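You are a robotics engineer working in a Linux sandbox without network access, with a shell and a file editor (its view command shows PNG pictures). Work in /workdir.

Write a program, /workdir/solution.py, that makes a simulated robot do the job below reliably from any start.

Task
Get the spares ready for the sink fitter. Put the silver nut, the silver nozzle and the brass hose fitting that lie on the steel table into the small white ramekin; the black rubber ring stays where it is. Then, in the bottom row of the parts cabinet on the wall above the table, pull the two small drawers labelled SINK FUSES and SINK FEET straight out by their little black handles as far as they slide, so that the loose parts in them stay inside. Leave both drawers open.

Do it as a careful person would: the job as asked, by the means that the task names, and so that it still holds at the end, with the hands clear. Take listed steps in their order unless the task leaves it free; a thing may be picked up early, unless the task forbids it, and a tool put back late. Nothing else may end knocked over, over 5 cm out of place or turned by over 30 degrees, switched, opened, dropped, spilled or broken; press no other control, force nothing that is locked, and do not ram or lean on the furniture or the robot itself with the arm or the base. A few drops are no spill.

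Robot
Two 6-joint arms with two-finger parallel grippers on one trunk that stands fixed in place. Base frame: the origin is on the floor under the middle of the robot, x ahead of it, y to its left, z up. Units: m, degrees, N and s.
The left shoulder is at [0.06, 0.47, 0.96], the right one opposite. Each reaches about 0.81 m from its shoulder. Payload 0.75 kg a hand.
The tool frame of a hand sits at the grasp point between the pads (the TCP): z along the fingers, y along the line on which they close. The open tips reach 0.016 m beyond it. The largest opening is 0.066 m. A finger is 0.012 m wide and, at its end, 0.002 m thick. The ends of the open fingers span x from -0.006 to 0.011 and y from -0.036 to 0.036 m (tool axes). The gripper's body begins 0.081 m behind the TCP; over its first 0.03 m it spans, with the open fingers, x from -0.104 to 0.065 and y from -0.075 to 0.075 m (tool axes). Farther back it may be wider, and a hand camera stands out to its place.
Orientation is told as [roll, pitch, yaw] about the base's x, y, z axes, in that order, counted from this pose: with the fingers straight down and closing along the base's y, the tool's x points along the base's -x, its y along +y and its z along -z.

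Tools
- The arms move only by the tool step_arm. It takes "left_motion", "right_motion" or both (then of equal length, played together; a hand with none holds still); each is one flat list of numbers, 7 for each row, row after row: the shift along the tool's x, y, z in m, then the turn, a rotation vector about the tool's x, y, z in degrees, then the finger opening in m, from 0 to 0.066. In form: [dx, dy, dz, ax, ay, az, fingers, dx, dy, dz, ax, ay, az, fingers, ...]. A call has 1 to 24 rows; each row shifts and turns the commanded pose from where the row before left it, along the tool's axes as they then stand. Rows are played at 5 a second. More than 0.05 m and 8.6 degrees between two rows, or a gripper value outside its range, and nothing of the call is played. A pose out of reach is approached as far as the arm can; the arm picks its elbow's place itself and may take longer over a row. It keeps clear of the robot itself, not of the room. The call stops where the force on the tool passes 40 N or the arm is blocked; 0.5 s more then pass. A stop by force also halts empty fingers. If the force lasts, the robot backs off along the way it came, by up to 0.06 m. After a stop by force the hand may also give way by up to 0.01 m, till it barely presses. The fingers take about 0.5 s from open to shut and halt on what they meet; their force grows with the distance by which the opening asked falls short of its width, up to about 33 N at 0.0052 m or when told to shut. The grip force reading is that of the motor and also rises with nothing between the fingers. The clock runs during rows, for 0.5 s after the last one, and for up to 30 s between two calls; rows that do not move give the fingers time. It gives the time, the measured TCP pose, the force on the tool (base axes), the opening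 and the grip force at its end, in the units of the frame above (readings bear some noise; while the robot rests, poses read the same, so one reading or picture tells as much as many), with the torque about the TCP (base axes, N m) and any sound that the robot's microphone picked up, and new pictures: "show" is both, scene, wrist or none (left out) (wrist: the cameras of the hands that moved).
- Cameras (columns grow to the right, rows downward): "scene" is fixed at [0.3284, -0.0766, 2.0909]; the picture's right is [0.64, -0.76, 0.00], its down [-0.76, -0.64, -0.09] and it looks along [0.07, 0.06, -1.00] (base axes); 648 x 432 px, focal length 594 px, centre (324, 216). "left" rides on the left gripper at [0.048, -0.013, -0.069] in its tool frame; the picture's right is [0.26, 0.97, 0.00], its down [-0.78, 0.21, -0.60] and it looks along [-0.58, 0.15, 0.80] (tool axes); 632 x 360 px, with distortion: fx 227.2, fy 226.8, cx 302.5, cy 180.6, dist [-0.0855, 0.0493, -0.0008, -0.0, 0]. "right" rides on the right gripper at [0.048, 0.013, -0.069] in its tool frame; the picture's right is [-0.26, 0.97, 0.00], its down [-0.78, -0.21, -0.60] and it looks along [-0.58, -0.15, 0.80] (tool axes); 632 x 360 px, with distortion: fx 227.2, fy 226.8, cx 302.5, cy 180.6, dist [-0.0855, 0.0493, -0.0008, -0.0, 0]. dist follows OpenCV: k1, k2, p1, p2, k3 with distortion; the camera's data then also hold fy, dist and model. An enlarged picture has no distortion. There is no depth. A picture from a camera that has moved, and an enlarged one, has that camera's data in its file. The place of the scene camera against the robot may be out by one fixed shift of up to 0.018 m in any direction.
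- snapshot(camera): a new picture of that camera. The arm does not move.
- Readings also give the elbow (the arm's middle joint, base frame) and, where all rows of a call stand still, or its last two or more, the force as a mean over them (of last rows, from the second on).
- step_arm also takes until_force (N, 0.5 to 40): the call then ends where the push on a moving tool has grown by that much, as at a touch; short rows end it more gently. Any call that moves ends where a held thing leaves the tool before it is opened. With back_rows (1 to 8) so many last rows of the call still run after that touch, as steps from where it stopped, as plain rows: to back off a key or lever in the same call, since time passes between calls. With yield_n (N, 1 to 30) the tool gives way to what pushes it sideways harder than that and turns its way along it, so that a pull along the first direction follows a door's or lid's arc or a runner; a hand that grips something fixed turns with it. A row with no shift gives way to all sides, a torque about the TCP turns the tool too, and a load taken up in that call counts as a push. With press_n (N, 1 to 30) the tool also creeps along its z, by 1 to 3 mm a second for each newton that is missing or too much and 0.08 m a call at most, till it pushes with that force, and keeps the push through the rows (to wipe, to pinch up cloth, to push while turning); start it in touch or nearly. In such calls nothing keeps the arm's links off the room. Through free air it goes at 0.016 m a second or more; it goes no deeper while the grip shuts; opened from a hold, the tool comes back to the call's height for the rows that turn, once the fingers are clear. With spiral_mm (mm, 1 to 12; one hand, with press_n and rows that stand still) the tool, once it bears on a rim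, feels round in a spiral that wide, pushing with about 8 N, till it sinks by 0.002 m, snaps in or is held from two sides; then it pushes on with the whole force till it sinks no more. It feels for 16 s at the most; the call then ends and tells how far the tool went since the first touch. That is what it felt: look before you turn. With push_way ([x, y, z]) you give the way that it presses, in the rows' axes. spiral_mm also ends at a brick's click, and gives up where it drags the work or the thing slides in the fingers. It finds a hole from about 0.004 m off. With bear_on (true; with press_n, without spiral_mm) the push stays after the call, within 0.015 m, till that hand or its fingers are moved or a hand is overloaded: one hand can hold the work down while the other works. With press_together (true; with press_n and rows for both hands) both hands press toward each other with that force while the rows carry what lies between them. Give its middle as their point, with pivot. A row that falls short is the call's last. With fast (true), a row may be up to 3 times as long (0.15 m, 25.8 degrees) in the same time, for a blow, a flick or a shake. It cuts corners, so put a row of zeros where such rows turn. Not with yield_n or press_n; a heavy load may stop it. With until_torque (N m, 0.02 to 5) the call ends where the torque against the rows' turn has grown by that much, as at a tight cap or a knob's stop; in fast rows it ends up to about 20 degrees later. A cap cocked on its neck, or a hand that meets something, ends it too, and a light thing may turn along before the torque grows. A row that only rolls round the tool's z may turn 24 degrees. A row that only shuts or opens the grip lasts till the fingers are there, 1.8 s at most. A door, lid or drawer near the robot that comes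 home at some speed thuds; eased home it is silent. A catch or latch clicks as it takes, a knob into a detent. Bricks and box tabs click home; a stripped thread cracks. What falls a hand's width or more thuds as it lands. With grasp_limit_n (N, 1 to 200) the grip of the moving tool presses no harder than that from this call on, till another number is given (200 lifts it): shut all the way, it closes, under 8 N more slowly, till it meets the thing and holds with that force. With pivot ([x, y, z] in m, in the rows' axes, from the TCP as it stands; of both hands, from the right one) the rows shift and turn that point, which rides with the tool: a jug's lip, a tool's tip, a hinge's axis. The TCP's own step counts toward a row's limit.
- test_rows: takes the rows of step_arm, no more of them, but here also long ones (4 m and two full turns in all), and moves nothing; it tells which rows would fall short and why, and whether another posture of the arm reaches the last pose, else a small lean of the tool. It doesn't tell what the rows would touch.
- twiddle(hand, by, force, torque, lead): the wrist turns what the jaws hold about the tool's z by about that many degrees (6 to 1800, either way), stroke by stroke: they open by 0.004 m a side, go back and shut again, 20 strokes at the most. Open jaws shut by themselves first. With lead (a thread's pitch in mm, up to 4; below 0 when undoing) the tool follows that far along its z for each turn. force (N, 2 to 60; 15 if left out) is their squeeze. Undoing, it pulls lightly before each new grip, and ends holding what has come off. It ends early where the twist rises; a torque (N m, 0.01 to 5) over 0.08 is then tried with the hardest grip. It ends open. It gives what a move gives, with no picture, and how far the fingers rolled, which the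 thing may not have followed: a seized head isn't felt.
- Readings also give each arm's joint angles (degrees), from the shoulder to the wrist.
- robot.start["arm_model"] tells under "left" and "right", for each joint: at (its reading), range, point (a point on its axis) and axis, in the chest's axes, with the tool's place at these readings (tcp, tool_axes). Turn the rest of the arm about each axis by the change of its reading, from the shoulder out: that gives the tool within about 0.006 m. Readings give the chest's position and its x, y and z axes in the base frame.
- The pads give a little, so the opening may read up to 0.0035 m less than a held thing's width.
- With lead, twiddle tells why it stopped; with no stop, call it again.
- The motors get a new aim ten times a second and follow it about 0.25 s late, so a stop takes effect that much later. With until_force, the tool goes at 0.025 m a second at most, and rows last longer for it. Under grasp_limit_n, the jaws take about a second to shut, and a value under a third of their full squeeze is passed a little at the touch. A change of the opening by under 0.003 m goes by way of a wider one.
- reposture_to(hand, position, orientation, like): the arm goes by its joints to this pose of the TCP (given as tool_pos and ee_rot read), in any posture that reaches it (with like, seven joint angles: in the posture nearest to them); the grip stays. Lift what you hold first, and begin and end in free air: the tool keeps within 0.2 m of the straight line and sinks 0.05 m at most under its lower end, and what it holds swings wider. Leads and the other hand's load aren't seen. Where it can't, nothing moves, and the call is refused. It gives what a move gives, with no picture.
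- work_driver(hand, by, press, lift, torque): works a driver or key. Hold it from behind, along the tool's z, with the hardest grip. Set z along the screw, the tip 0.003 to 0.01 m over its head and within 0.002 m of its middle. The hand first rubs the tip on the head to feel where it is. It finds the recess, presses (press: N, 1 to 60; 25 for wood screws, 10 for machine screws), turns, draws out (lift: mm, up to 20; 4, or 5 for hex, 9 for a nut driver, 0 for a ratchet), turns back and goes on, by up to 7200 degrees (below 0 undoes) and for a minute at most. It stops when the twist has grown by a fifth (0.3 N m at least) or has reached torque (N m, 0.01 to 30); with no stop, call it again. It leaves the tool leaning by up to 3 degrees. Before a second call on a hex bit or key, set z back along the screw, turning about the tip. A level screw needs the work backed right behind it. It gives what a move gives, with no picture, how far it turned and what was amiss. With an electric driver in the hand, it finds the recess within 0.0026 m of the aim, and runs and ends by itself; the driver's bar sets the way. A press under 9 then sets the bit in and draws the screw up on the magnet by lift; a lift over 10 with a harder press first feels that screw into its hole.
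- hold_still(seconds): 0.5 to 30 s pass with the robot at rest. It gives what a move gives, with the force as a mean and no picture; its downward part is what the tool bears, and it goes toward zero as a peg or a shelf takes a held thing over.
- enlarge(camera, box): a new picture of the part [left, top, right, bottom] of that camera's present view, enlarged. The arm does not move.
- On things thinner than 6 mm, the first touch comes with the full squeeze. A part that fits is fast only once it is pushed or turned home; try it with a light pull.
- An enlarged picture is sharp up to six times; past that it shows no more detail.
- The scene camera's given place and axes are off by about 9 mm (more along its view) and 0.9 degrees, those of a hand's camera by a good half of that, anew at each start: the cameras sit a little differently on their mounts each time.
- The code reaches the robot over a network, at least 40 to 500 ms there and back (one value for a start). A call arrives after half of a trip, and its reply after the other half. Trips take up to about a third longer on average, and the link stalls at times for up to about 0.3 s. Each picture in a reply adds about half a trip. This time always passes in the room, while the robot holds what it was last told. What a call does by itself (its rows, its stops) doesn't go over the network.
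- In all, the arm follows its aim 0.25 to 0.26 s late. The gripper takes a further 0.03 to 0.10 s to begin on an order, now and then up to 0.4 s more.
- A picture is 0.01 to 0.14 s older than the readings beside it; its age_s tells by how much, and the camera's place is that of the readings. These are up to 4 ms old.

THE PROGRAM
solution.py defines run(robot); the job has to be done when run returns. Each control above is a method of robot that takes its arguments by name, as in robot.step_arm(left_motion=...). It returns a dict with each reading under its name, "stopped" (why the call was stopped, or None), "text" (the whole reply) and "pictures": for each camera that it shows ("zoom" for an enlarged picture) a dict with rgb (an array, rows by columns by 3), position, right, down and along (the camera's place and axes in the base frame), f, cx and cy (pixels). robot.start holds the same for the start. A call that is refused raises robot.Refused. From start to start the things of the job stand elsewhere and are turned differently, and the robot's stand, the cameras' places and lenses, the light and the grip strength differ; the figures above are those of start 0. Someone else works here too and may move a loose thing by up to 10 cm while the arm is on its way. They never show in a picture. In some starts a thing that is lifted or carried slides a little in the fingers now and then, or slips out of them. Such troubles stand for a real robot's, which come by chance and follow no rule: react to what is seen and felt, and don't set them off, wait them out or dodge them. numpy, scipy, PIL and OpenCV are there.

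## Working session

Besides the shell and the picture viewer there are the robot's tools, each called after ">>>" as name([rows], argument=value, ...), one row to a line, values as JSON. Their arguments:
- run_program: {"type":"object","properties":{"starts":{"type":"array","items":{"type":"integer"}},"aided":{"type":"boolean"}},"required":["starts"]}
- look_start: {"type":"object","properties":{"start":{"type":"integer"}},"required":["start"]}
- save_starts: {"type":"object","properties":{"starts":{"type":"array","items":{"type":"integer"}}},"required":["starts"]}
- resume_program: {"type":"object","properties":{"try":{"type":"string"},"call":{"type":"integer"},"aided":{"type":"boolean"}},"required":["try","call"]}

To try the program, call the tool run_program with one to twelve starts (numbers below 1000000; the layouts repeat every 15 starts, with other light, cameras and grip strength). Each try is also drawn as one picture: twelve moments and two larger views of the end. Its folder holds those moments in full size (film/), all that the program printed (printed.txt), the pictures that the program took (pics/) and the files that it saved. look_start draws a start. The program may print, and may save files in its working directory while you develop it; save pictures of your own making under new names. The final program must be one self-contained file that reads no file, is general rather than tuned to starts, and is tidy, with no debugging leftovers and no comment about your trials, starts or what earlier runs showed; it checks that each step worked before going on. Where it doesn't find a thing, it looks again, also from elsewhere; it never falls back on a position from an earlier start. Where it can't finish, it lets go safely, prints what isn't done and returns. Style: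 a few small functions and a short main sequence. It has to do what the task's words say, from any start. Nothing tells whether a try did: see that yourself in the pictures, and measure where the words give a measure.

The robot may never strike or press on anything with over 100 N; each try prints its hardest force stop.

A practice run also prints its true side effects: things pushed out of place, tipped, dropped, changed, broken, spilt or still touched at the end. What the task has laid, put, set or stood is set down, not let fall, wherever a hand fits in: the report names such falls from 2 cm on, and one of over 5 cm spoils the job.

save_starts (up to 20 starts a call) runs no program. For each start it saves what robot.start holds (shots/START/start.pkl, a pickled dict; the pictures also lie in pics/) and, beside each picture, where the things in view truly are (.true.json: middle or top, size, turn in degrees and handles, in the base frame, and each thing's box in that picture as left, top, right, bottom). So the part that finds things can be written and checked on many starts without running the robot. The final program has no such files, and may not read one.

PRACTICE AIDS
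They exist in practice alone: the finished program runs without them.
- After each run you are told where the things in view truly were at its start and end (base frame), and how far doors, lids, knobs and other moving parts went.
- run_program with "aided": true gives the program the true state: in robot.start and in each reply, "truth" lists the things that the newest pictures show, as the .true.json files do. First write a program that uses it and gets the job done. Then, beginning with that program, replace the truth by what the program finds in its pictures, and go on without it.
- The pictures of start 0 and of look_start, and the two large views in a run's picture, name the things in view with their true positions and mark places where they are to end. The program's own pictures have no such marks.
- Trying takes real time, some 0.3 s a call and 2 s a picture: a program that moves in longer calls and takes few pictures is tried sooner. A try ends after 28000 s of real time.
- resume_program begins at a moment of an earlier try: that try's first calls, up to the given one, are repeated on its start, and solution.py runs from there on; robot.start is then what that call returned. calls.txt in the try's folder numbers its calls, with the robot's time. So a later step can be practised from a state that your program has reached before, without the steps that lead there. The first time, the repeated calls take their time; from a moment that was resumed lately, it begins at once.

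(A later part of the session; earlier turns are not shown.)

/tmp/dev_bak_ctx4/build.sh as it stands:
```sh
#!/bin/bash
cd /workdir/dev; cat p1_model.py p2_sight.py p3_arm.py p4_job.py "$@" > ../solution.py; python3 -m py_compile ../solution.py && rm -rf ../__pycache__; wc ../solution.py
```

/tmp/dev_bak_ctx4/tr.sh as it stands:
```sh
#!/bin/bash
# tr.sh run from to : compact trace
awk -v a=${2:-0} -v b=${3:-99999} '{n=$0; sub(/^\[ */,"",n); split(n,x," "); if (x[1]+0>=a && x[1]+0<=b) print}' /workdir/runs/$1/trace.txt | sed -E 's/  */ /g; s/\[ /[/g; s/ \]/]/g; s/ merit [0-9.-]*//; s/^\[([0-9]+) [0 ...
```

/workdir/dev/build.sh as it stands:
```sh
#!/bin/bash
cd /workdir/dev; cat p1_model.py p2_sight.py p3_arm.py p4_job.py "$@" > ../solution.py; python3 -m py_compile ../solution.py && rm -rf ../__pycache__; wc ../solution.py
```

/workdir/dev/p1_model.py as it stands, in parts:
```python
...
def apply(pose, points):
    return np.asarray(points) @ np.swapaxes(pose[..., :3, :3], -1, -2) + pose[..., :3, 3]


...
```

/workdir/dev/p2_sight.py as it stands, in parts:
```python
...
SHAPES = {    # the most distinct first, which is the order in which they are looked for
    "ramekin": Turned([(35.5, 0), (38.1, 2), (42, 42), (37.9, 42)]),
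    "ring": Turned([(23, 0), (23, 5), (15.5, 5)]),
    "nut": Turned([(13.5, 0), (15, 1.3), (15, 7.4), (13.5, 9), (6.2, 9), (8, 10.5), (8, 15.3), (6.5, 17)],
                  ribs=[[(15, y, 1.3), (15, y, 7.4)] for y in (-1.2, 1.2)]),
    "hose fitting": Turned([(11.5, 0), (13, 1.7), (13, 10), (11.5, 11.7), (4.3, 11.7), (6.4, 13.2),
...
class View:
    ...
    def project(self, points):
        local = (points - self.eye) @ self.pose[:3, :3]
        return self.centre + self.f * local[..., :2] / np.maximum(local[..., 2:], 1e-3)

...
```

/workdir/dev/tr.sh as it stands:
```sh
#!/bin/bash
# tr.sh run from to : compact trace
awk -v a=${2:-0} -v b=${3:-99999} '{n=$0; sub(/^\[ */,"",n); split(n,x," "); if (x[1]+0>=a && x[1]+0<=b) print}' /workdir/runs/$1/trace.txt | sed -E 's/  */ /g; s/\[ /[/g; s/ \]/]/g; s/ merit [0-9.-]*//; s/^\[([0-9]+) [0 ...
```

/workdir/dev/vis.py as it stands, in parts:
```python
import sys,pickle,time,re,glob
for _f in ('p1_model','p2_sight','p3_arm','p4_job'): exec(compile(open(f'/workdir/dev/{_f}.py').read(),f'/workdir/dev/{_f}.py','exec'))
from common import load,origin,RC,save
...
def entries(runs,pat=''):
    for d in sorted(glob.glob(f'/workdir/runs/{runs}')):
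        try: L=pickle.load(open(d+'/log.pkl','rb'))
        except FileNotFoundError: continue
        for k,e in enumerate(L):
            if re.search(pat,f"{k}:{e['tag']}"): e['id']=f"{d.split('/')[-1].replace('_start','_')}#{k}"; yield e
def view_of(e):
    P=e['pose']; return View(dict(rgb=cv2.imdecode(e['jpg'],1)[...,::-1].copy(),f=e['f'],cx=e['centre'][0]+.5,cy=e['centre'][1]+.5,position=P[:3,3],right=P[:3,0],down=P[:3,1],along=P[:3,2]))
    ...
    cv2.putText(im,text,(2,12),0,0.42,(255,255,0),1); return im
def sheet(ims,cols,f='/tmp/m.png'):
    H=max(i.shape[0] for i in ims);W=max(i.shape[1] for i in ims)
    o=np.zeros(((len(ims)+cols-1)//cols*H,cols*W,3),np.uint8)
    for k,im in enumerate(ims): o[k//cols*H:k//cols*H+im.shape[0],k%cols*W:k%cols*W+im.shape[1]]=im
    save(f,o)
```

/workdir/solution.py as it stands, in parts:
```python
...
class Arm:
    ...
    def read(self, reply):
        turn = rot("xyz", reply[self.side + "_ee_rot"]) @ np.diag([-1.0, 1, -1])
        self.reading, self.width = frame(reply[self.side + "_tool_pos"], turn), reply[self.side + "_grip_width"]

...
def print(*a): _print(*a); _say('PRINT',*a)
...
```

>>> run_program(starts=[655,656,657,658,659,660,661,662])

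```text
start 655: the program ran to its end; ended at 436 s after 232 calls; force stops 0; side effects: none; picture: runs/037_start655/film.png
truly, at the start (base frame, m): wash arm nut middle [0.437, 0.016, 0.888], turned 58.0 degrees; ramekin middle [0.554, 0.112, 0.901], turned -137.0 degrees; rinse nozzle middle [0.54, -0.003, 0.892], turned -13.0 degrees; hose tail middle [0.472, -0.059, 0.899], turned -166.0 degrees; sink fuses drawer middle [0.618, -0.148, 1.223], slid to -0.0 (shut 0.0, open 0.13); sink feet drawer middle [0.544, -0.222, 1.223], slid to -0.0 (shut 0.0, open 0.13); measuring jug middle [0.408, 0.691, 0.945], turned 45.0 degrees; sponge middle [0.53, 0.629, 0.896]; can crusher ram middle [0.349, -0.448, 1.201], slid to 0.0 (shut 0.0, open 0.112)
truly, at the end (base frame, m): wash arm nut middle [0.565, 0.102, 0.894], turned 71.0 degrees; ramekin middle [0.552, 0.111, 0.901], turned -139.0 degrees; rinse nozzle middle [0.546, 0.123, 0.898], turned -17.0 degrees; hose tail middle [0.536, 0.101, 0.905], turned 150.0 degrees; sink fuses drawer middle [0.526, -0.056, 1.223], slid to 0.13 (shut 0.0, open 0.13); sink feet drawer middle [0.452, -0.13, 1.223], slid to 0.13 (shut 0.0, open 0.13); can crusher ram middle [0.349, -0.448, 1.201], slid to 0.0 (shut 0.0, open 0.112); levelling foot middle [0.437, -0.101, 1.23], turned 59.0 degrees; cartridge fuse middle [0.511, -0.028, 1.227], turned -170.0 degrees
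truly, parts that move: sink fuses drawer slides from 0 (shut) to 130 (open) mm: -0 at the start, -0 to 130 on the way, 130 at the end; sink feet drawer slides from 0 (shut) to 130 (open) mm: -0 at the start, -0 to 130 on the way, 130 at the end; can crusher ram slides from 0 (shut) to 112 (open) mm: 0 at the start, 0 to 0 on the way, 0 at the end; sink tails drawer slides from 0 (shut) to 130 (open) mm: 0 at the start, 0 to 0 on the way, 0 at the end; sink seals drawer slides from 0 (shut) to 130 (open) mm: 0 at the start, 0 to 0 on the way, 0 at the end; glass fuses drawer slides from 0 (shut) to 130 (open) mm: -0 at the start, -0 to -0 on the way, -0 at the end; glass tails drawer slides from 0 (shut) to 130 (open) mm: 0 at the start, 0 to 0 on the way, 0 at the end; sink nuts drawer slides from 0 (shut) to 130 (open) mm: -0 at the start, -0 to -0 on the way, -0 at the end
All done.

start 656: the program ran to its end; ended at 427 s after 269 calls; force stops 0; side effects: none; picture: runs/037_start656/film.png
truly, at the start (base frame, m): wash arm nut middle [0.445, -0.163, 0.888], turned 114.0 degrees; ramekin middle [0.66, -0.045, 0.901], turned -179.0 degrees; rinse nozzle middle [0.54, -0.021, 0.892], turned -13.0 degrees; hose tail middle [0.503, 0.038, 0.899], turned -9.0 degrees; sink fuses drawer middle [0.653, -0.183, 1.223], slid to -0.0 (shut 0.0, open 0.13); sink feet drawer middle [0.579, -0.257, 1.223], slid to -0.0 (shut 0.0, open 0.13); glass feet drawer middle [0.579, -0.257, 1.308], slid to 0.0 (shut 0.0, open 0.13); measuring jug middle [0.443, 0.655, 0.945], turned 45.0 degrees; glass fuses drawer middle [0.653, -0.183, 1.308], slid to -0.0 (shut 0.0, open 0.13); pot feet drawer middle [0.579, -0.257, 1.393], slid to -0.0 (shut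 0.0, open 0.13); sponge middle [0.566, 0.594, 0.896]; sink tails drawer middle [0.728, -0.109, 1.223], slid to 0.0 (shut 0.0, open 0.13); pot fuses drawer middle [0.653, -0.183, 1.393], slid to -0.0 (shut 0.0, open 0.13); glass tails drawer middle [0.728, -0.109, 1.308], slid to 0.0 (shut 0.0, open 0.13)
truly, at the end (base frame, m): wash arm nut middle [0.666, -0.043, 0.894], turned 105.0 degrees; ramekin middle [0.66, -0.045, 0.901], turned -179.0 degrees; rinse nozzle middle [0.645, -0.06, 0.898], turned -10.0 degrees; hose tail middle [0.641, -0.028, 0.91], turned -19.0 degrees; sink fuses drawer middle [0.562, -0.091, 1.223], slid to 0.13 (shut 0.0, open 0.13); sink feet drawer middle [0.487, -0.166, 1.223], slid to 0.13 (shut 0.0, open 0.13); levelling foot middle [0.473, -0.137, 1.23], turned 59.0 degrees
truly, parts that move: sink fuses drawer slides from 0 (shut) to 130 (open) mm: -0 at the start, -0 to 130 on the way, 130 at the end; sink feet drawer slides from 0 (shut) to 130 (open) mm: -0 at the start, -0 to 130 on the way, 130 at the end; glass feet drawer slides from 0 (shut) to 130 (open) mm: 0 at the start, 0 to 0 on the way, 0 at the end; glass fuses drawer slides from 0 (shut) to 130 (open) mm: -0 at the start, -0 to -0 on the way, -0 at the end; pot feet drawer slides from 0 (shut) to 130 (open) mm: -0 at the start, -0 to -0 on the way, -0 at the end; sink tails drawer slides from 0 (shut) to 130 (open) mm: 0 at the start, 0 to 0 on the way, 0 at the end; pot fuses drawer slides from 0 (shut) to 130 (open) mm: -0 at the start, -0 to -0 on the way, -0 at the end; glass tails drawer slides from 0 (shut) to 130 (open) mm: 0 at the start, 0 to 0 on the way, 0 at the end
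All done.

start 657: the program ran to its end; ended at 434 s after 246 calls; force stops 0; side effects: none; picture: runs/037_start657/film.png
truly, at the start (base frame, m): wash arm nut middle [0.461, -0.218, 0.888], turned 13.0 degrees; ramekin middle [0.485, 0.047, 0.901], turned -18.0 degrees; rinse nozzle middle [0.45, -0.1, 0.892], turned -170.0 degrees; hose tail middle [0.629, -0.122, 0.899], turned -136.0 degrees; sink fuses drawer middle [0.618, -0.148, 1.223], slid to -0.0 (shut 0.0, open 0.13); sink feet drawer middle [0.544, -0.222, 1.223], slid to -0.0 (shut 0.0, open 0.13); measuring jug middle [0.408, 0.691, 0.945], turned 45.0 degrees; sponge middle [0.53, 0.629, 0.896]; can crusher ram middle [0.349, -0.448, 1.201], slid to 0.0 (shut 0.0, open 0.112)
truly, at the end (base frame, m): wash arm nut middle [0.494, 0.06, 0.894], turned 44.0 degrees; ramekin middle [0.487, 0.046, 0.901], turned -19.0 degrees; rinse nozzle middle [0.495, 0.03, 0.898], turned -174.0 degrees; hose tail middle [0.469, 0.042, 0.905], turned -127.0 degrees; sink fuses drawer middle [0.526, -0.056, 1.223], slid to 0.13 (shut 0.0, open 0.13); sink feet drawer middle [0.452, -0.13, 1.223], slid to 0.13 (shut 0.0, open 0.13); can crusher ram middle [0.349, -0.448, 1.201], slid to 0.0 (shut 0.0, open 0.112); levelling foot middle [0.437, -0.102, 1.23], turned 59.0 degrees; cartridge fuse middle [0.511, -0.028, 1.227], turned -170.0 degrees
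truly, parts that move: sink fuses drawer slides from 0 (shut) to 130 (open) mm: -0 at the start, -0 to 130 on the way, 130 at the end; sink feet drawer slides from 0 (shut) to 130 (open) mm: -0 at the start, -0 to 130 on the way, 130 at the end; can crusher ram slides from 0 (shut) to 112 (open) mm: 0 at the start, 0 to 0 on the way, 0 at the end; sink tails drawer slides from 0 (shut) to 130 (open) mm: 0 at the start, 0 to 0 on the way, 0 at the end; sink seals drawer slides from 0 (shut) to 130 (open) mm: 0 at the start, 0 to 0 on the way, 0 at the end; glass fuses drawer slides from 0 (shut) to 130 (open) mm: -0 at the start, -0 to -0 on the way, -0 at the end; glass feet drawer slides from 0 (shut) to 130 (open) mm: 0 at the start, 0 to 0 on the way, 0 at the end; glass tails drawer slides from 0 (shut) to 130 (open) mm: 0 at the start, 0 to 0 on the way, 0 at the end
All done.

start 658: the program ran to its end; ended at 422 s after 221 calls; force stops 0; side effects: none; picture: runs/037_start658/film.png
truly, at the start (base frame, m): wash arm nut middle [0.377, -0.142, 0.888], turned 21.0 degrees; ramekin middle [0.67, -0.047, 0.901], turned -65.0 degrees; rinse nozzle middle [0.521, -0.002, 0.892], turned 30.0 degrees; hose tail middle [0.598, -0.153, 0.899], turned -169.0 degrees; sink fuses drawer middle [0.653, -0.183, 1.223], slid to -0.0 (shut 0.0, open 0.13); sink feet drawer middle [0.579, -0.257, 1.223], slid to -0.0 (shut 0.0, open 0.13); can crusher ram middle [0.384, -0.483, 1.201], slid to 0.0 (shut 0.0, open 0.112); glass feet drawer middle [0.579, -0.257, 1.308], slid to 0.0 (shut 0.0, open 0.13); measuring jug middle [0.443, 0.655, 0.945], turned 45.0 degrees; glass fuses drawer middle [0.653, -0.183, 1.308], slid to -0.0 (shut 0.0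, open 0.13); pot feet drawer middle [0.579, -0.257, 1.393], slid to -0.0 (shut 0.0, open 0.13); sponge middle [0.566, 0.594, 0.896]; sink tails drawer middle [0.728, -0.109, 1.223], slid to 0.0 (shut 0.0, open 0.13); pot fuses drawer middle [0.653, -0.183, 1.393], slid to -0.0 (shut 0.0, open 0.13); glass tails drawer middle [0.728, -0.109, 1.308], slid to 0.0 (shut 0.0, open 0.13)
truly, at the end (base frame, m): ramekin middle [0.668, -0.046, 0.901], turned -66.0 degrees; rinse nozzle middle [0.683, -0.034, 0.896], turned 86.0 degrees; hose tail middle [0.652, -0.029, 0.91], turned -158.0 degrees; sink fuses drawer middle [0.562, -0.091, 1.223], slid to 0.13 (shut 0.0, open 0.13); sink feet drawer middle [0.487, -0.166, 1.223], slid to 0.13 (shut 0.0, open 0.13); levelling foot middle [0.473, -0.137, 1.23], turned 59.0 degrees; can crusher ram middle [0.384, -0.483, 1.201], slid to 0.0 (shut 0.0, open 0.112)
truly, parts that move: sink fuses drawer slides from 0 (shut) to 130 (open) mm: -0 at the start, -0 to 130 on the way, 130 at the end; sink feet drawer slides from 0 (shut) to 130 (open) mm: -0 at the start, -0 to 130 on the way, 130 at the end; can crusher ram slides from 0 (shut) to 112 (open) mm: 0 at the start, 0 to 0 on the way, 0 at the end; glass feet drawer slides from 0 (shut) to 130 (open) mm: 0 at the start, 0 to 0 on the way, 0 at the end; glass fuses drawer slides from 0 (shut) to 130 (open) mm: -0 at the start, -0 to -0 on the way, -0 at the end; pot feet drawer slides from 0 (shut) to 130 (open) mm: -0 at the start, -0 to -0 on the way, -0 at the end; sink tails drawer slides from 0 (shut) to 130 (open) mm: 0 at the start, 0 to 0 on the way, 0 at the end; pot fuses drawer slides from 0 (shut) to 130 (open) mm: -0 at the start, -0 to -0 on the way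, -0 at the end
All done.

start 659: the program ran to its end; ended at 389 s after 229 calls; force stops 0; side effects: none; picture: runs/037_start659/film.png
truly, at the start (base frame, m): wash arm nut middle [0.421, -0.151, 0.888], turned -136.0 degrees; ramekin middle [0.564, 0.015, 0.901], turned 48.0 degrees; rinse nozzle middle [0.494, -0.127, 0.892], turned 121.0 degrees; hose tail middle [0.348, -0.095, 0.899], turned 177.0 degrees; sink fuses drawer middle [0.618, -0.148, 1.223], slid to -0.0 (shut 0.0, open 0.13); sink feet drawer middle [0.544, -0.222, 1.223], slid to -0.0 (shut 0.0, open 0.13); measuring jug middle [0.408, 0.691, 0.945], turned 45.0 degrees; sponge middle [0.53, 0.629, 0.896]; can crusher ram middle [0.349, -0.448, 1.201], slid to 0.0 (shut 0.0, open 0.112)
truly, at the end (base frame, m): wash arm nut middle [0.581, 0.009, 0.894], turned -106.0 degrees; ramekin middle [0.567, 0.016, 0.901], turned 50.0 degrees; rinse nozzle middle [0.573, 0.036, 0.898], turned 140.0 degrees; sink fuses drawer middle [0.526, -0.056, 1.223], slid to 0.13 (shut 0.0, open 0.13); sink feet drawer middle [0.452, -0.13, 1.223], slid to 0.13 (shut 0.0, open 0.13); can crusher ram middle [0.349, -0.448, 1.201], slid to 0.0 (shut 0.0, open 0.112); levelling foot middle [0.437, -0.102, 1.23], turned 59.0 degrees; cartridge fuse middle [0.511, -0.028, 1.227], turned -170.0 degrees
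truly, parts that move: sink fuses drawer slides from 0 (shut) to 130 (open) mm: -0 at the start, -0 to 130 on the way, 130 at the end; sink feet drawer slides from 0 (shut) to 130 (open) mm: -0 at the start, -0 to 130 on the way, 130 at the end; can crusher ram slides from 0 (shut) to 112 (open) mm: 0 at the start, 0 to 0 on the way, 0 at the end; sink tails drawer slides from 0 (shut) to 130 (open) mm: 0 at the start, 0 to 0 on the way, 0 at the end; glass fuses drawer slides from 0 (shut) to 130 (open) mm: -0 at the start, -0 to -0 on the way, -0 at the end; glass feet drawer slides from 0 (shut) to 130 (open) mm: 0 at the start, 0 to 0 on the way, 0 at the end; pot fuses drawer slides from 0 (shut) to 130 (open) mm: -0 at the start, -0 to -0 on the way, -0 at the end; pot feet drawer slides from 0 (shut) to 130 (open) mm: -0 at the start, -0 to -0 on the way, -0 at the end
All done.

start 660: the program ran to its end; ended at 470 s after 232 calls; force stops 0; side effects: none; picture: runs/037_start660/film.png
truly, at the start (base frame, m): wash arm nut middle [0.391, -0.103, 0.888], turned 12.0 degrees; ramekin middle [0.607, 0.069, 0.901], turned 56.0 degrees; rinse nozzle middle [0.543, 0.163, 0.892], turned 50.0 degrees; hose tail middle [0.52, -0.115, 0.899], turned 121.0 degrees; sink fuses drawer middle [0.618, -0.148, 1.223], slid to -0.0 (shut 0.0, open 0.13); sink feet drawer middle [0.544, -0.222, 1.223], slid to -0.0 (shut 0.0, open 0.13); measuring jug middle [0.408, 0.691, 0.945], turned 45.0 degrees; sponge middle [0.53, 0.629, 0.896]; can crusher ram middle [0.349, -0.448, 1.201], slid to 0.0 (shut 0.0, open 0.112)
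truly, at the end (base frame, m): wash arm nut middle [0.621, 0.062, 0.894], turned 35.0 degrees; ramekin middle [0.608, 0.069, 0.901], turned 56.0 degrees; rinse nozzle middle [0.602, 0.09, 0.898], turned 34.0 degrees; hose tail middle [0.588, 0.065, 0.905], turned 145.0 degrees; sink fuses drawer middle [0.526, -0.056, 1.223], slid to 0.13 (shut 0.0, open 0.13); sink feet drawer middle [0.452, -0.13, 1.223], slid to 0.13 (shut 0.0, open 0.13); can crusher ram middle [0.349, -0.448, 1.201], slid to 0.0 (shut 0.0, open 0.112); levelling foot middle [0.437, -0.102, 1.23], turned 59.0 degrees; cartridge fuse middle [0.511, -0.028, 1.227], turned -170.0 degrees
truly, parts that move: sink fuses drawer slides from 0 (shut) to 130 (open) mm: -0 at the start, -0 to 130 on the way, 130 at the end; sink feet drawer slides from 0 (shut) to 130 (open) mm: -0 at the start, -0 to 130 on the way, 130 at the end; can crusher ram slides from 0 (shut) to 112 (open) mm: 0 at the start, 0 to 0 on the way, 0 at the end; sink seals drawer slides from 0 (shut) to 130 (open) mm: 0 at the start, 0 to 0 on the way, 0 at the end; sink tails drawer slides from 0 (shut) to 130 (open) mm: 0 at the start, 0 to 0 on the way, 0 at the end; sink nozzles drawer slides from 0 (shut) to 130 (open) mm: 0 at the start, 0 to 0 on the way, 0 at the end; glass seals drawer slides from 0 (shut) to 130 (open) mm: 0 at the start, 0 to 0 on the way, 0 at the end; glass tails drawer slides from 0 (shut) to 130 (open) mm: 0 at the start, 0 to 0 on the way, 0 at the end
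All done.

start 661: the program ran to its end; ended at 402 s after 220 calls; force stops 0; side effects: none; picture: runs/037_start661/film.png
truly, at the start (base frame, m): wash arm nut middle [0.386, -0.024, 0.888], turned 113.0 degrees; ramekin middle [0.524, 0.064, 0.901], turned 97.0 degrees; rinse nozzle middle [0.46, -0.185, 0.892], turned -100.0 degrees; hose tail middle [0.544, -0.122, 0.899], turned 106.0 degrees; sink fuses drawer middle [0.618, -0.148, 1.223], slid to -0.0 (shut 0.0, open 0.13); sink feet drawer middle [0.544, -0.222, 1.223], slid to -0.0 (shut 0.0, open 0.13); measuring jug middle [0.408, 0.691, 0.945], turned 45.0 degrees; sponge middle [0.53, 0.629, 0.896]; can crusher ram middle [0.349, -0.448, 1.201], slid to 0.0 (shut 0.0, open 0.112)
truly, at the end (base frame, m): wash arm nut middle [0.54, 0.059, 0.894], turned 129.0 degrees; ramekin middle [0.526, 0.065, 0.901], turned 98.0 degrees; rinse nozzle middle [0.525, 0.086, 0.898], turned -75.0 degrees; hose tail middle [0.511, 0.058, 0.905], turned 119.0 degrees; sink fuses drawer middle [0.526, -0.056, 1.223], slid to 0.13 (shut 0.0, open 0.13); sink feet drawer middle [0.452, -0.13, 1.223], slid to 0.13 (shut 0.0, open 0.13); can crusher ram middle [0.349, -0.448, 1.201], slid to 0.0 (shut 0.0, open 0.112); levelling foot middle [0.437, -0.102, 1.23], turned 59.0 degrees; cartridge fuse middle [0.511, -0.028, 1.227], turned -170.0 degrees
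truly, parts that move: sink fuses drawer slides from 0 (shut) to 130 (open) mm: -0 at the start, -0 to 130 on the way, 130 at the end; sink feet drawer slides from 0 (shut) to 130 (open) mm: -0 at the start, -0 to 130 on the way, 130 at the end; can crusher ram slides from 0 (shut) to 112 (open) mm: 0 at the start, 0 to 0 on the way, 0 at the end; sink tails drawer slides from 0 (shut) to 130 (open) mm: 0 at the start, 0 to 0 on the way, 0 at the end; sink seals drawer slides from 0 (shut) to 130 (open) mm: 0 at the start, 0 to 0 on the way, 0 at the end; glass fuses drawer slides from 0 (shut) to 130 (open) mm: -0 at the start, -0 to -0 on the way, -0 at the end; glass tails drawer slides from 0 (shut) to 130 (open) mm: 0 at the start, 0 to 0 on the way, 0 at the end; glass feet drawer slides from 0 (shut) to 130 (open) mm: 0 at the start, 0 to 0 on the way, 0 at the end
All done.

start 662: the program ran to its end; ended at 406 s after 219 calls; force stops 0; side effects: none; picture: runs/037_start662/film.png
truly, at the start (base frame, m): wash arm nut middle [0.373, -0.091, 0.888], turned 32.0 degrees; ramekin middle [0.664, -0.107, 0.901], turned 38.0 degrees; rinse nozzle middle [0.421, -0.001, 0.892], turned 86.0 degrees; hose tail middle [0.501, -0.164, 0.899], turned 147.0 degrees; sink fuses drawer middle [0.618, -0.148, 1.223], slid to -0.0 (shut 0.0, open 0.13); sink feet drawer middle [0.544, -0.222, 1.223], slid to -0.0 (shut 0.0, open 0.13); measuring jug middle [0.408, 0.691, 0.945], turned 45.0 degrees; sponge middle [0.53, 0.629, 0.896]; can crusher ram middle [0.349, -0.448, 1.201], slid to 0.0 (shut 0.0, open 0.112)
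truly, at the end (base frame, m): wash arm nut middle [0.68, -0.098, 0.894], turned 12.0 degrees; ramekin middle [0.666, -0.106, 0.901], turned 38.0 degrees; rinse nozzle middle [0.65, -0.113, 0.898], turned 66.0 degrees; hose tail middle [0.649, -0.089, 0.908], turned 122.0 degrees; sink fuses drawer middle [0.526, -0.056, 1.223], slid to 0.13 (shut 0.0, open 0.13); sink feet drawer middle [0.452, -0.13, 1.223], slid to 0.13 (shut 0.0, open 0.13); can crusher ram middle [0.349, -0.448, 1.201], slid to 0.0 (shut 0.0, open 0.112); levelling foot middle [0.437, -0.102, 1.23], turned 59.0 degrees; cartridge fuse middle [0.511, -0.028, 1.227], turned -170.0 degrees
truly, parts that move: sink fuses drawer slides from 0 (shut) to 130 (open) mm: -0 at the start, -0 to 130 on the way, 130 at the end; sink feet drawer slides from 0 (shut) to 130 (open) mm: -0 at the start, -0 to 130 on the way, 130 at the end; can crusher ram slides from 0 (shut) to 112 (open) mm: 0 at the start, 0 to 0 on the way, 0 at the end; sink tails drawer slides from 0 (shut) to 130 (open) mm: 0 at the start, 0 to 0 on the way, 0 at the end; sink seals drawer slides from 0 (shut) to 130 (open) mm: 0 at the start, 0 to 0 on the way, 0 at the end; glass fuses drawer slides from 0 (shut) to 130 (open) mm: -0 at the start, -0 to -0 on the way, -0 at the end; glass tails drawer slides from 0 (shut) to 130 (open) mm: 0 at the start, 0 to 0 on the way, 0 at the end; glass feet drawer slides from 0 (shut) to 130 (open) mm: 0 at the start, 0 to 0 on the way, 0 at the end
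All done.
```

```bash
cd /workdir/dev; export OMP_NUM_THREADS=1; for s in 655 656 657 658 659 660 661 662; do echo "== $s"; ./tr.sh 037_start$s | grep -E "SOUND|STOP|PRINT|survey.*ring|release plan|lower|fingers 0.0000|cpu [0-9]+ MB" | sed -E 's/lead.* w /w /; s/held.*pitch/pitch/; s/moved \[[^]]*\]//' | awk '!(/release plan/ && prev ~ /release plan/){print} {prev=$0}' | cut -c1-140; done | grep -vE "fingers|release" ; cat > t_end.py <<'E'
# crop of the ramekin in the last full survey of each try
import sys; sys.path.insert(0,'/workdir/dev')
from vis import *
last={}
for e in entries(sys.argv[1],'survey'): last[e['id'].split('#')[0]]=e
ims=[]
for k,e in last.items():
    v=view_of(e); u=v.project(apply(e['things']['ramekin'],SHAPES['ramekin'].middle))
    im=cv2.resize(cv2.getRectSubPix(v.rgb,(110,110),tuple(map(float,u))),(330,330),interpolation=cv2.INTER_CUBIC); cv2.putText(im,k,(4,16),0,.55,(255,0,0),1); ims.append(im)
while len(ims)%4: ims.append(0*ims[0])
cv2.imwrite('/tmp/m.png',np.vstack([np.hstack(ims[i:i+4]) for i in range(0,len(ims),4)])[...,::-1])
E
python3 t_end.py '037_*'
```

```text
== 655
14 survey#2 cpu 7s rame 0.59; ring 0.67; nut 0.59; hose 0.43; nozz 0.58
52 lower miss [-0.2 -1 0.3] w 0.0145 bend 50
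64 survey#12 cpu 7s rame 0.59; ring 0.66; nut 0.44 IN t15; hose 0.44; nozz 0.58
104 lower miss [-0.9 0.7 -0.1] w 0.0127 bend 44
116 survey#23 cpu 11s rame 0.58; ring 0.66; nut 0.43 IN t17; hose 0.43; nozz 0.48 IN
155 lower miss [0.7 0.2 -1.5] w 0.0115 bend 43
167 survey#34 cpu 60s rame 0.58; ring 0.66; nut 0.45 IN t21; hose 0.37 IN; nozz 0.43 IN
232 PRINT All done.
232 cpu 160 MB 495
== 656
14 survey#2 cpu 8s rame 0.75; ring 0.76; nut 0.61; hose 0.63; nozz 0.62
55 lower miss [0.6 -0.7 0.8] w 0.0146 bend 37
67 survey#14 cpu 8s rame 0.75; ring 0.74; nut 0.63 IN; hose 0.63; nozz 0.62
121 lower miss [-0.1 -0.2 -0.4] w 0.0122 bend 44
133 survey#27 cpu 12s rame 0.76; ring 0.74; nut 0.68 IN; hose 0.63; nozz 0.60 IN
188 lower miss [-0.3 -0.3 -1.5] w 0.0119 bend 48
200 survey#40 cpu 16s rame 0.75; ring 0.74; nut 0.62 IN; hose 0.43 IN t22; nozz 0.59 IN
269 PRINT All done.
269 cpu 126 MB 379
== 657
13 survey#2 cpu 7s rame 0.65; ring 0.49; nut 0.50; hose 0.56; nozz 0.43
50 lower miss [1.4 -2 0.2] w 0.0143 bend 42
61 survey#12 cpu 8s rame 0.65; ring 0.49; nut 0.43 IN; hose 0.56; nozz 0.44
102 lower miss [-0.2 0 1.4] w 0.0123 bend 62
113 survey#23 cpu 12s rame 0.65; ring 0.48; nut 0.44 IN; hose 0.56; nozz 0.48 IN
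166 lower miss [1.4 -1.8 -1.3] w 0.0114 bend 48
177 survey#36 cpu 17s rame 0.65; ring 0.49; nut 0.48 IN; hose 0.53 IN; nozz 0.45 IN
246 PRINT All done.
246 cpu 119 MB 420
== 658
13 survey#2 cpu 7s rame 0.66; ring 0.56; nut 0.61; hose 0.62; nozz 0.60
52 lower miss [0.7 -0.8 -0.4] w 0.0142 bend 42
63 survey#14 cpu 9s rame 0.66; ring 0.57; nut 0.61 IN; hose 0.63; nozz 0.60
97 lower miss [0.3 0.9 2.4] w 0.0123 bend 38
108 survey#24 cpu 11s rame 0.67; ring 0.56; nut 0.57 IN; hose 0.63; nozz 0.45 IN t105
142 lower miss [-0.7 0.6 0.8] w 0.0115 bend 45
153 survey#34 cpu 61s rame 0.67; ring 0.56; nut 0.46 IN t19; hose 0.27 IN t20; nozz 0.49 IN t103
221 PRINT All done.
221 cpu 173 MB 496
== 659
11 survey#2 cpu 8s rame 0.72; nut 0.64; hose 0.61; nozz 0.55 | MISSING ['ring']
62 lower miss [0.4 0.2 -1.1] w 0.0143 bend 37
71 survey#15 cpu 8s rame 0.65; nut 0.52 IN; hose 0.61; nozz 0.55 | MISSING ['ring']
107 lower miss [-0.3 0.1 -1.6] w 0.012 bend 43
116 survey#26 cpu 12s rame 0.65; nut 0.57 IN; hose 0.61; nozz 0.49 IN | MISSING ['ring']
151 lower miss [0.2 -0 0.6] w 0.0114 bend 42
160 survey#36 cpu 15s rame 0.70; nut 0.61 IN; hose 0.68 IN; nozz 0.45 IN | MISSING ['ring']
229 PRINT All done.
229 cpu 114 MB 363
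== 660
12 survey#2 cpu 8s rame 0.70; ring 0.69; nut 0.60; hose 0.48; nozz 0.59
61 lower miss [0.6 -0.1 2.4] w 0.0143 bend 40
71 survey#15 cpu 9s rame 0.64; ring 0.67; nut 0.65 IN; hose 0.48; nozz 0.59
106 lower miss [0.7 0.9 0.2] w 0.0123 bend 46
116 survey#25 cpu 12s rame 0.61; ring 0.66; nut 0.62 IN; hose 0.48; nozz 0.66 IN
152 lower miss [-0.8 -0.3 -0.2] w 0.0118 bend 57
162 survey#35 cpu 16s rame 0.67; ring 0.69; nut 0.64 IN; hose 0.59 IN; nozz 0.65 IN
232 PRINT All done.
232 cpu 115 MB 367
== 661
12 survey#2 cpu 6s rame 0.58; ring 0.50; nut 0.63; hose 0.61; nozz 0.60
53 lower miss [0.1 -0.3 -1.5] w 0.014 bend 48
63 survey#13 cpu 7s rame 0.57; ring 0.50; nut 0.46 IN t21; hose 0.61; nozz 0.60
101 lower miss [0.1 -1.3 -2] w 0.0123 bend 41
111 survey#25 cpu 47s rame 0.57; ring 0.51; nut 0.46 IN t22; hose 0.61; nozz 0.36 IN
146 lower miss [-2 2 1.5] w 0.0112 bend 51
156 survey#35 cpu 53s rame 0.56; ring 0.50; nut 0.45 IN t20; hose 0.47 IN; nozz 0.34 IN
220 PRINT All done.
220 cpu 188 MB 365
== 662
13 survey#2 cpu 7s rame 0.64; ring 0.53; nut 0.44; hose 0.53; nozz 0.51
51 lower miss [0 0.1 0.6] w 0.0142 bend 37
63 survey#14 cpu 7s rame 0.63; ring 0.54; nut 0.44 IN; hose 0.53; nozz 0.51
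99 lower miss [0.4 -0.1 -0.6] w 0.0122 bend 48
110 survey#24 cpu 11s rame 0.63; ring 0.54; nut 0.44 IN; hose 0.53; nozz 0.47 IN
144 lower miss [0.1 0.3 1.9] w 0.0113 bend 56
155 survey#34 cpu 87s rame 0.63; ring 0.54; nut 0.40 IN; nozz 0.42 IN | MISSING ['hose fitting']
219 PRINT All done.
219 cpu 197 MB 453
```

View /tmp/m.png

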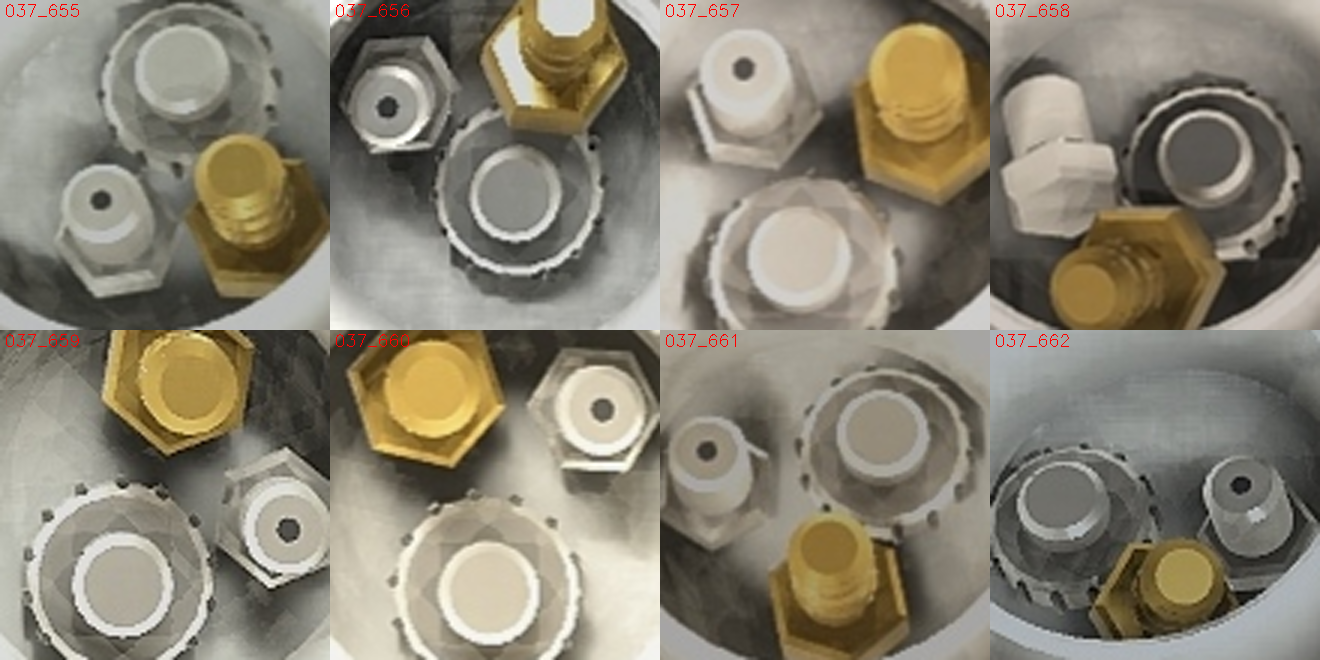

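```bash
cd /workdir/dev; ./build.sh; cd ..; grep -nE "open\(|pickle|truth|json|import |print\(|TODO|start [0-9]|trial" solution.py; awk 'length>120' solution.py | wc -l; python3 - <<'E'
import ast,re
src=open('/workdir/solution.py').read(); t=ast.parse(src)
names=[n.name for n in ast.walk(t) if isinstance(n,(ast.FunctionDef,ast.ClassDef))]+[x.id for n in t.body if isinstance(n,ast.Assign) for tg in n.targets for x in ast.walk(tg) if isinstance(x,ast.Name)]
print('unused:',[n for n in names if len(re.findall(r'\b'+n+r'\b',src))<2])
print('longest:',sorted([(n.end_lineno-n.lineno+1,n.name) for n in ast.walk(t) if isinstance(n,ast.FunctionDef)])[-5:])
E
md5sum solution.py
```

```text
 1370  8431 67770 ../solution.py
7:import itertools
8:from collections import namedtuple
9:from contextlib import contextmanager
11:import cv2
12:import numpy as np
13:from scipy.optimize import least_squares
14:from scipy.spatial.transform import Rotation
646:    def on_trial(self):
1180:    with arm.on_trial():
1355:        print(trouble)
1361:        print("Not done: the parts are not in the ramekin and the drawers are shut.")
1370:    print("Not done: " + "; ".join(undone) + "." if undone else "All done.")
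0
unused: ['__call__']
longest: [(20, 'play'), (21, 'face'), (22, 'take_hold'), (24, 'fetch'), (25, 'detour')]
4e33d48d45e9a1029f3d17bc9bde6cbe  solution.py
```

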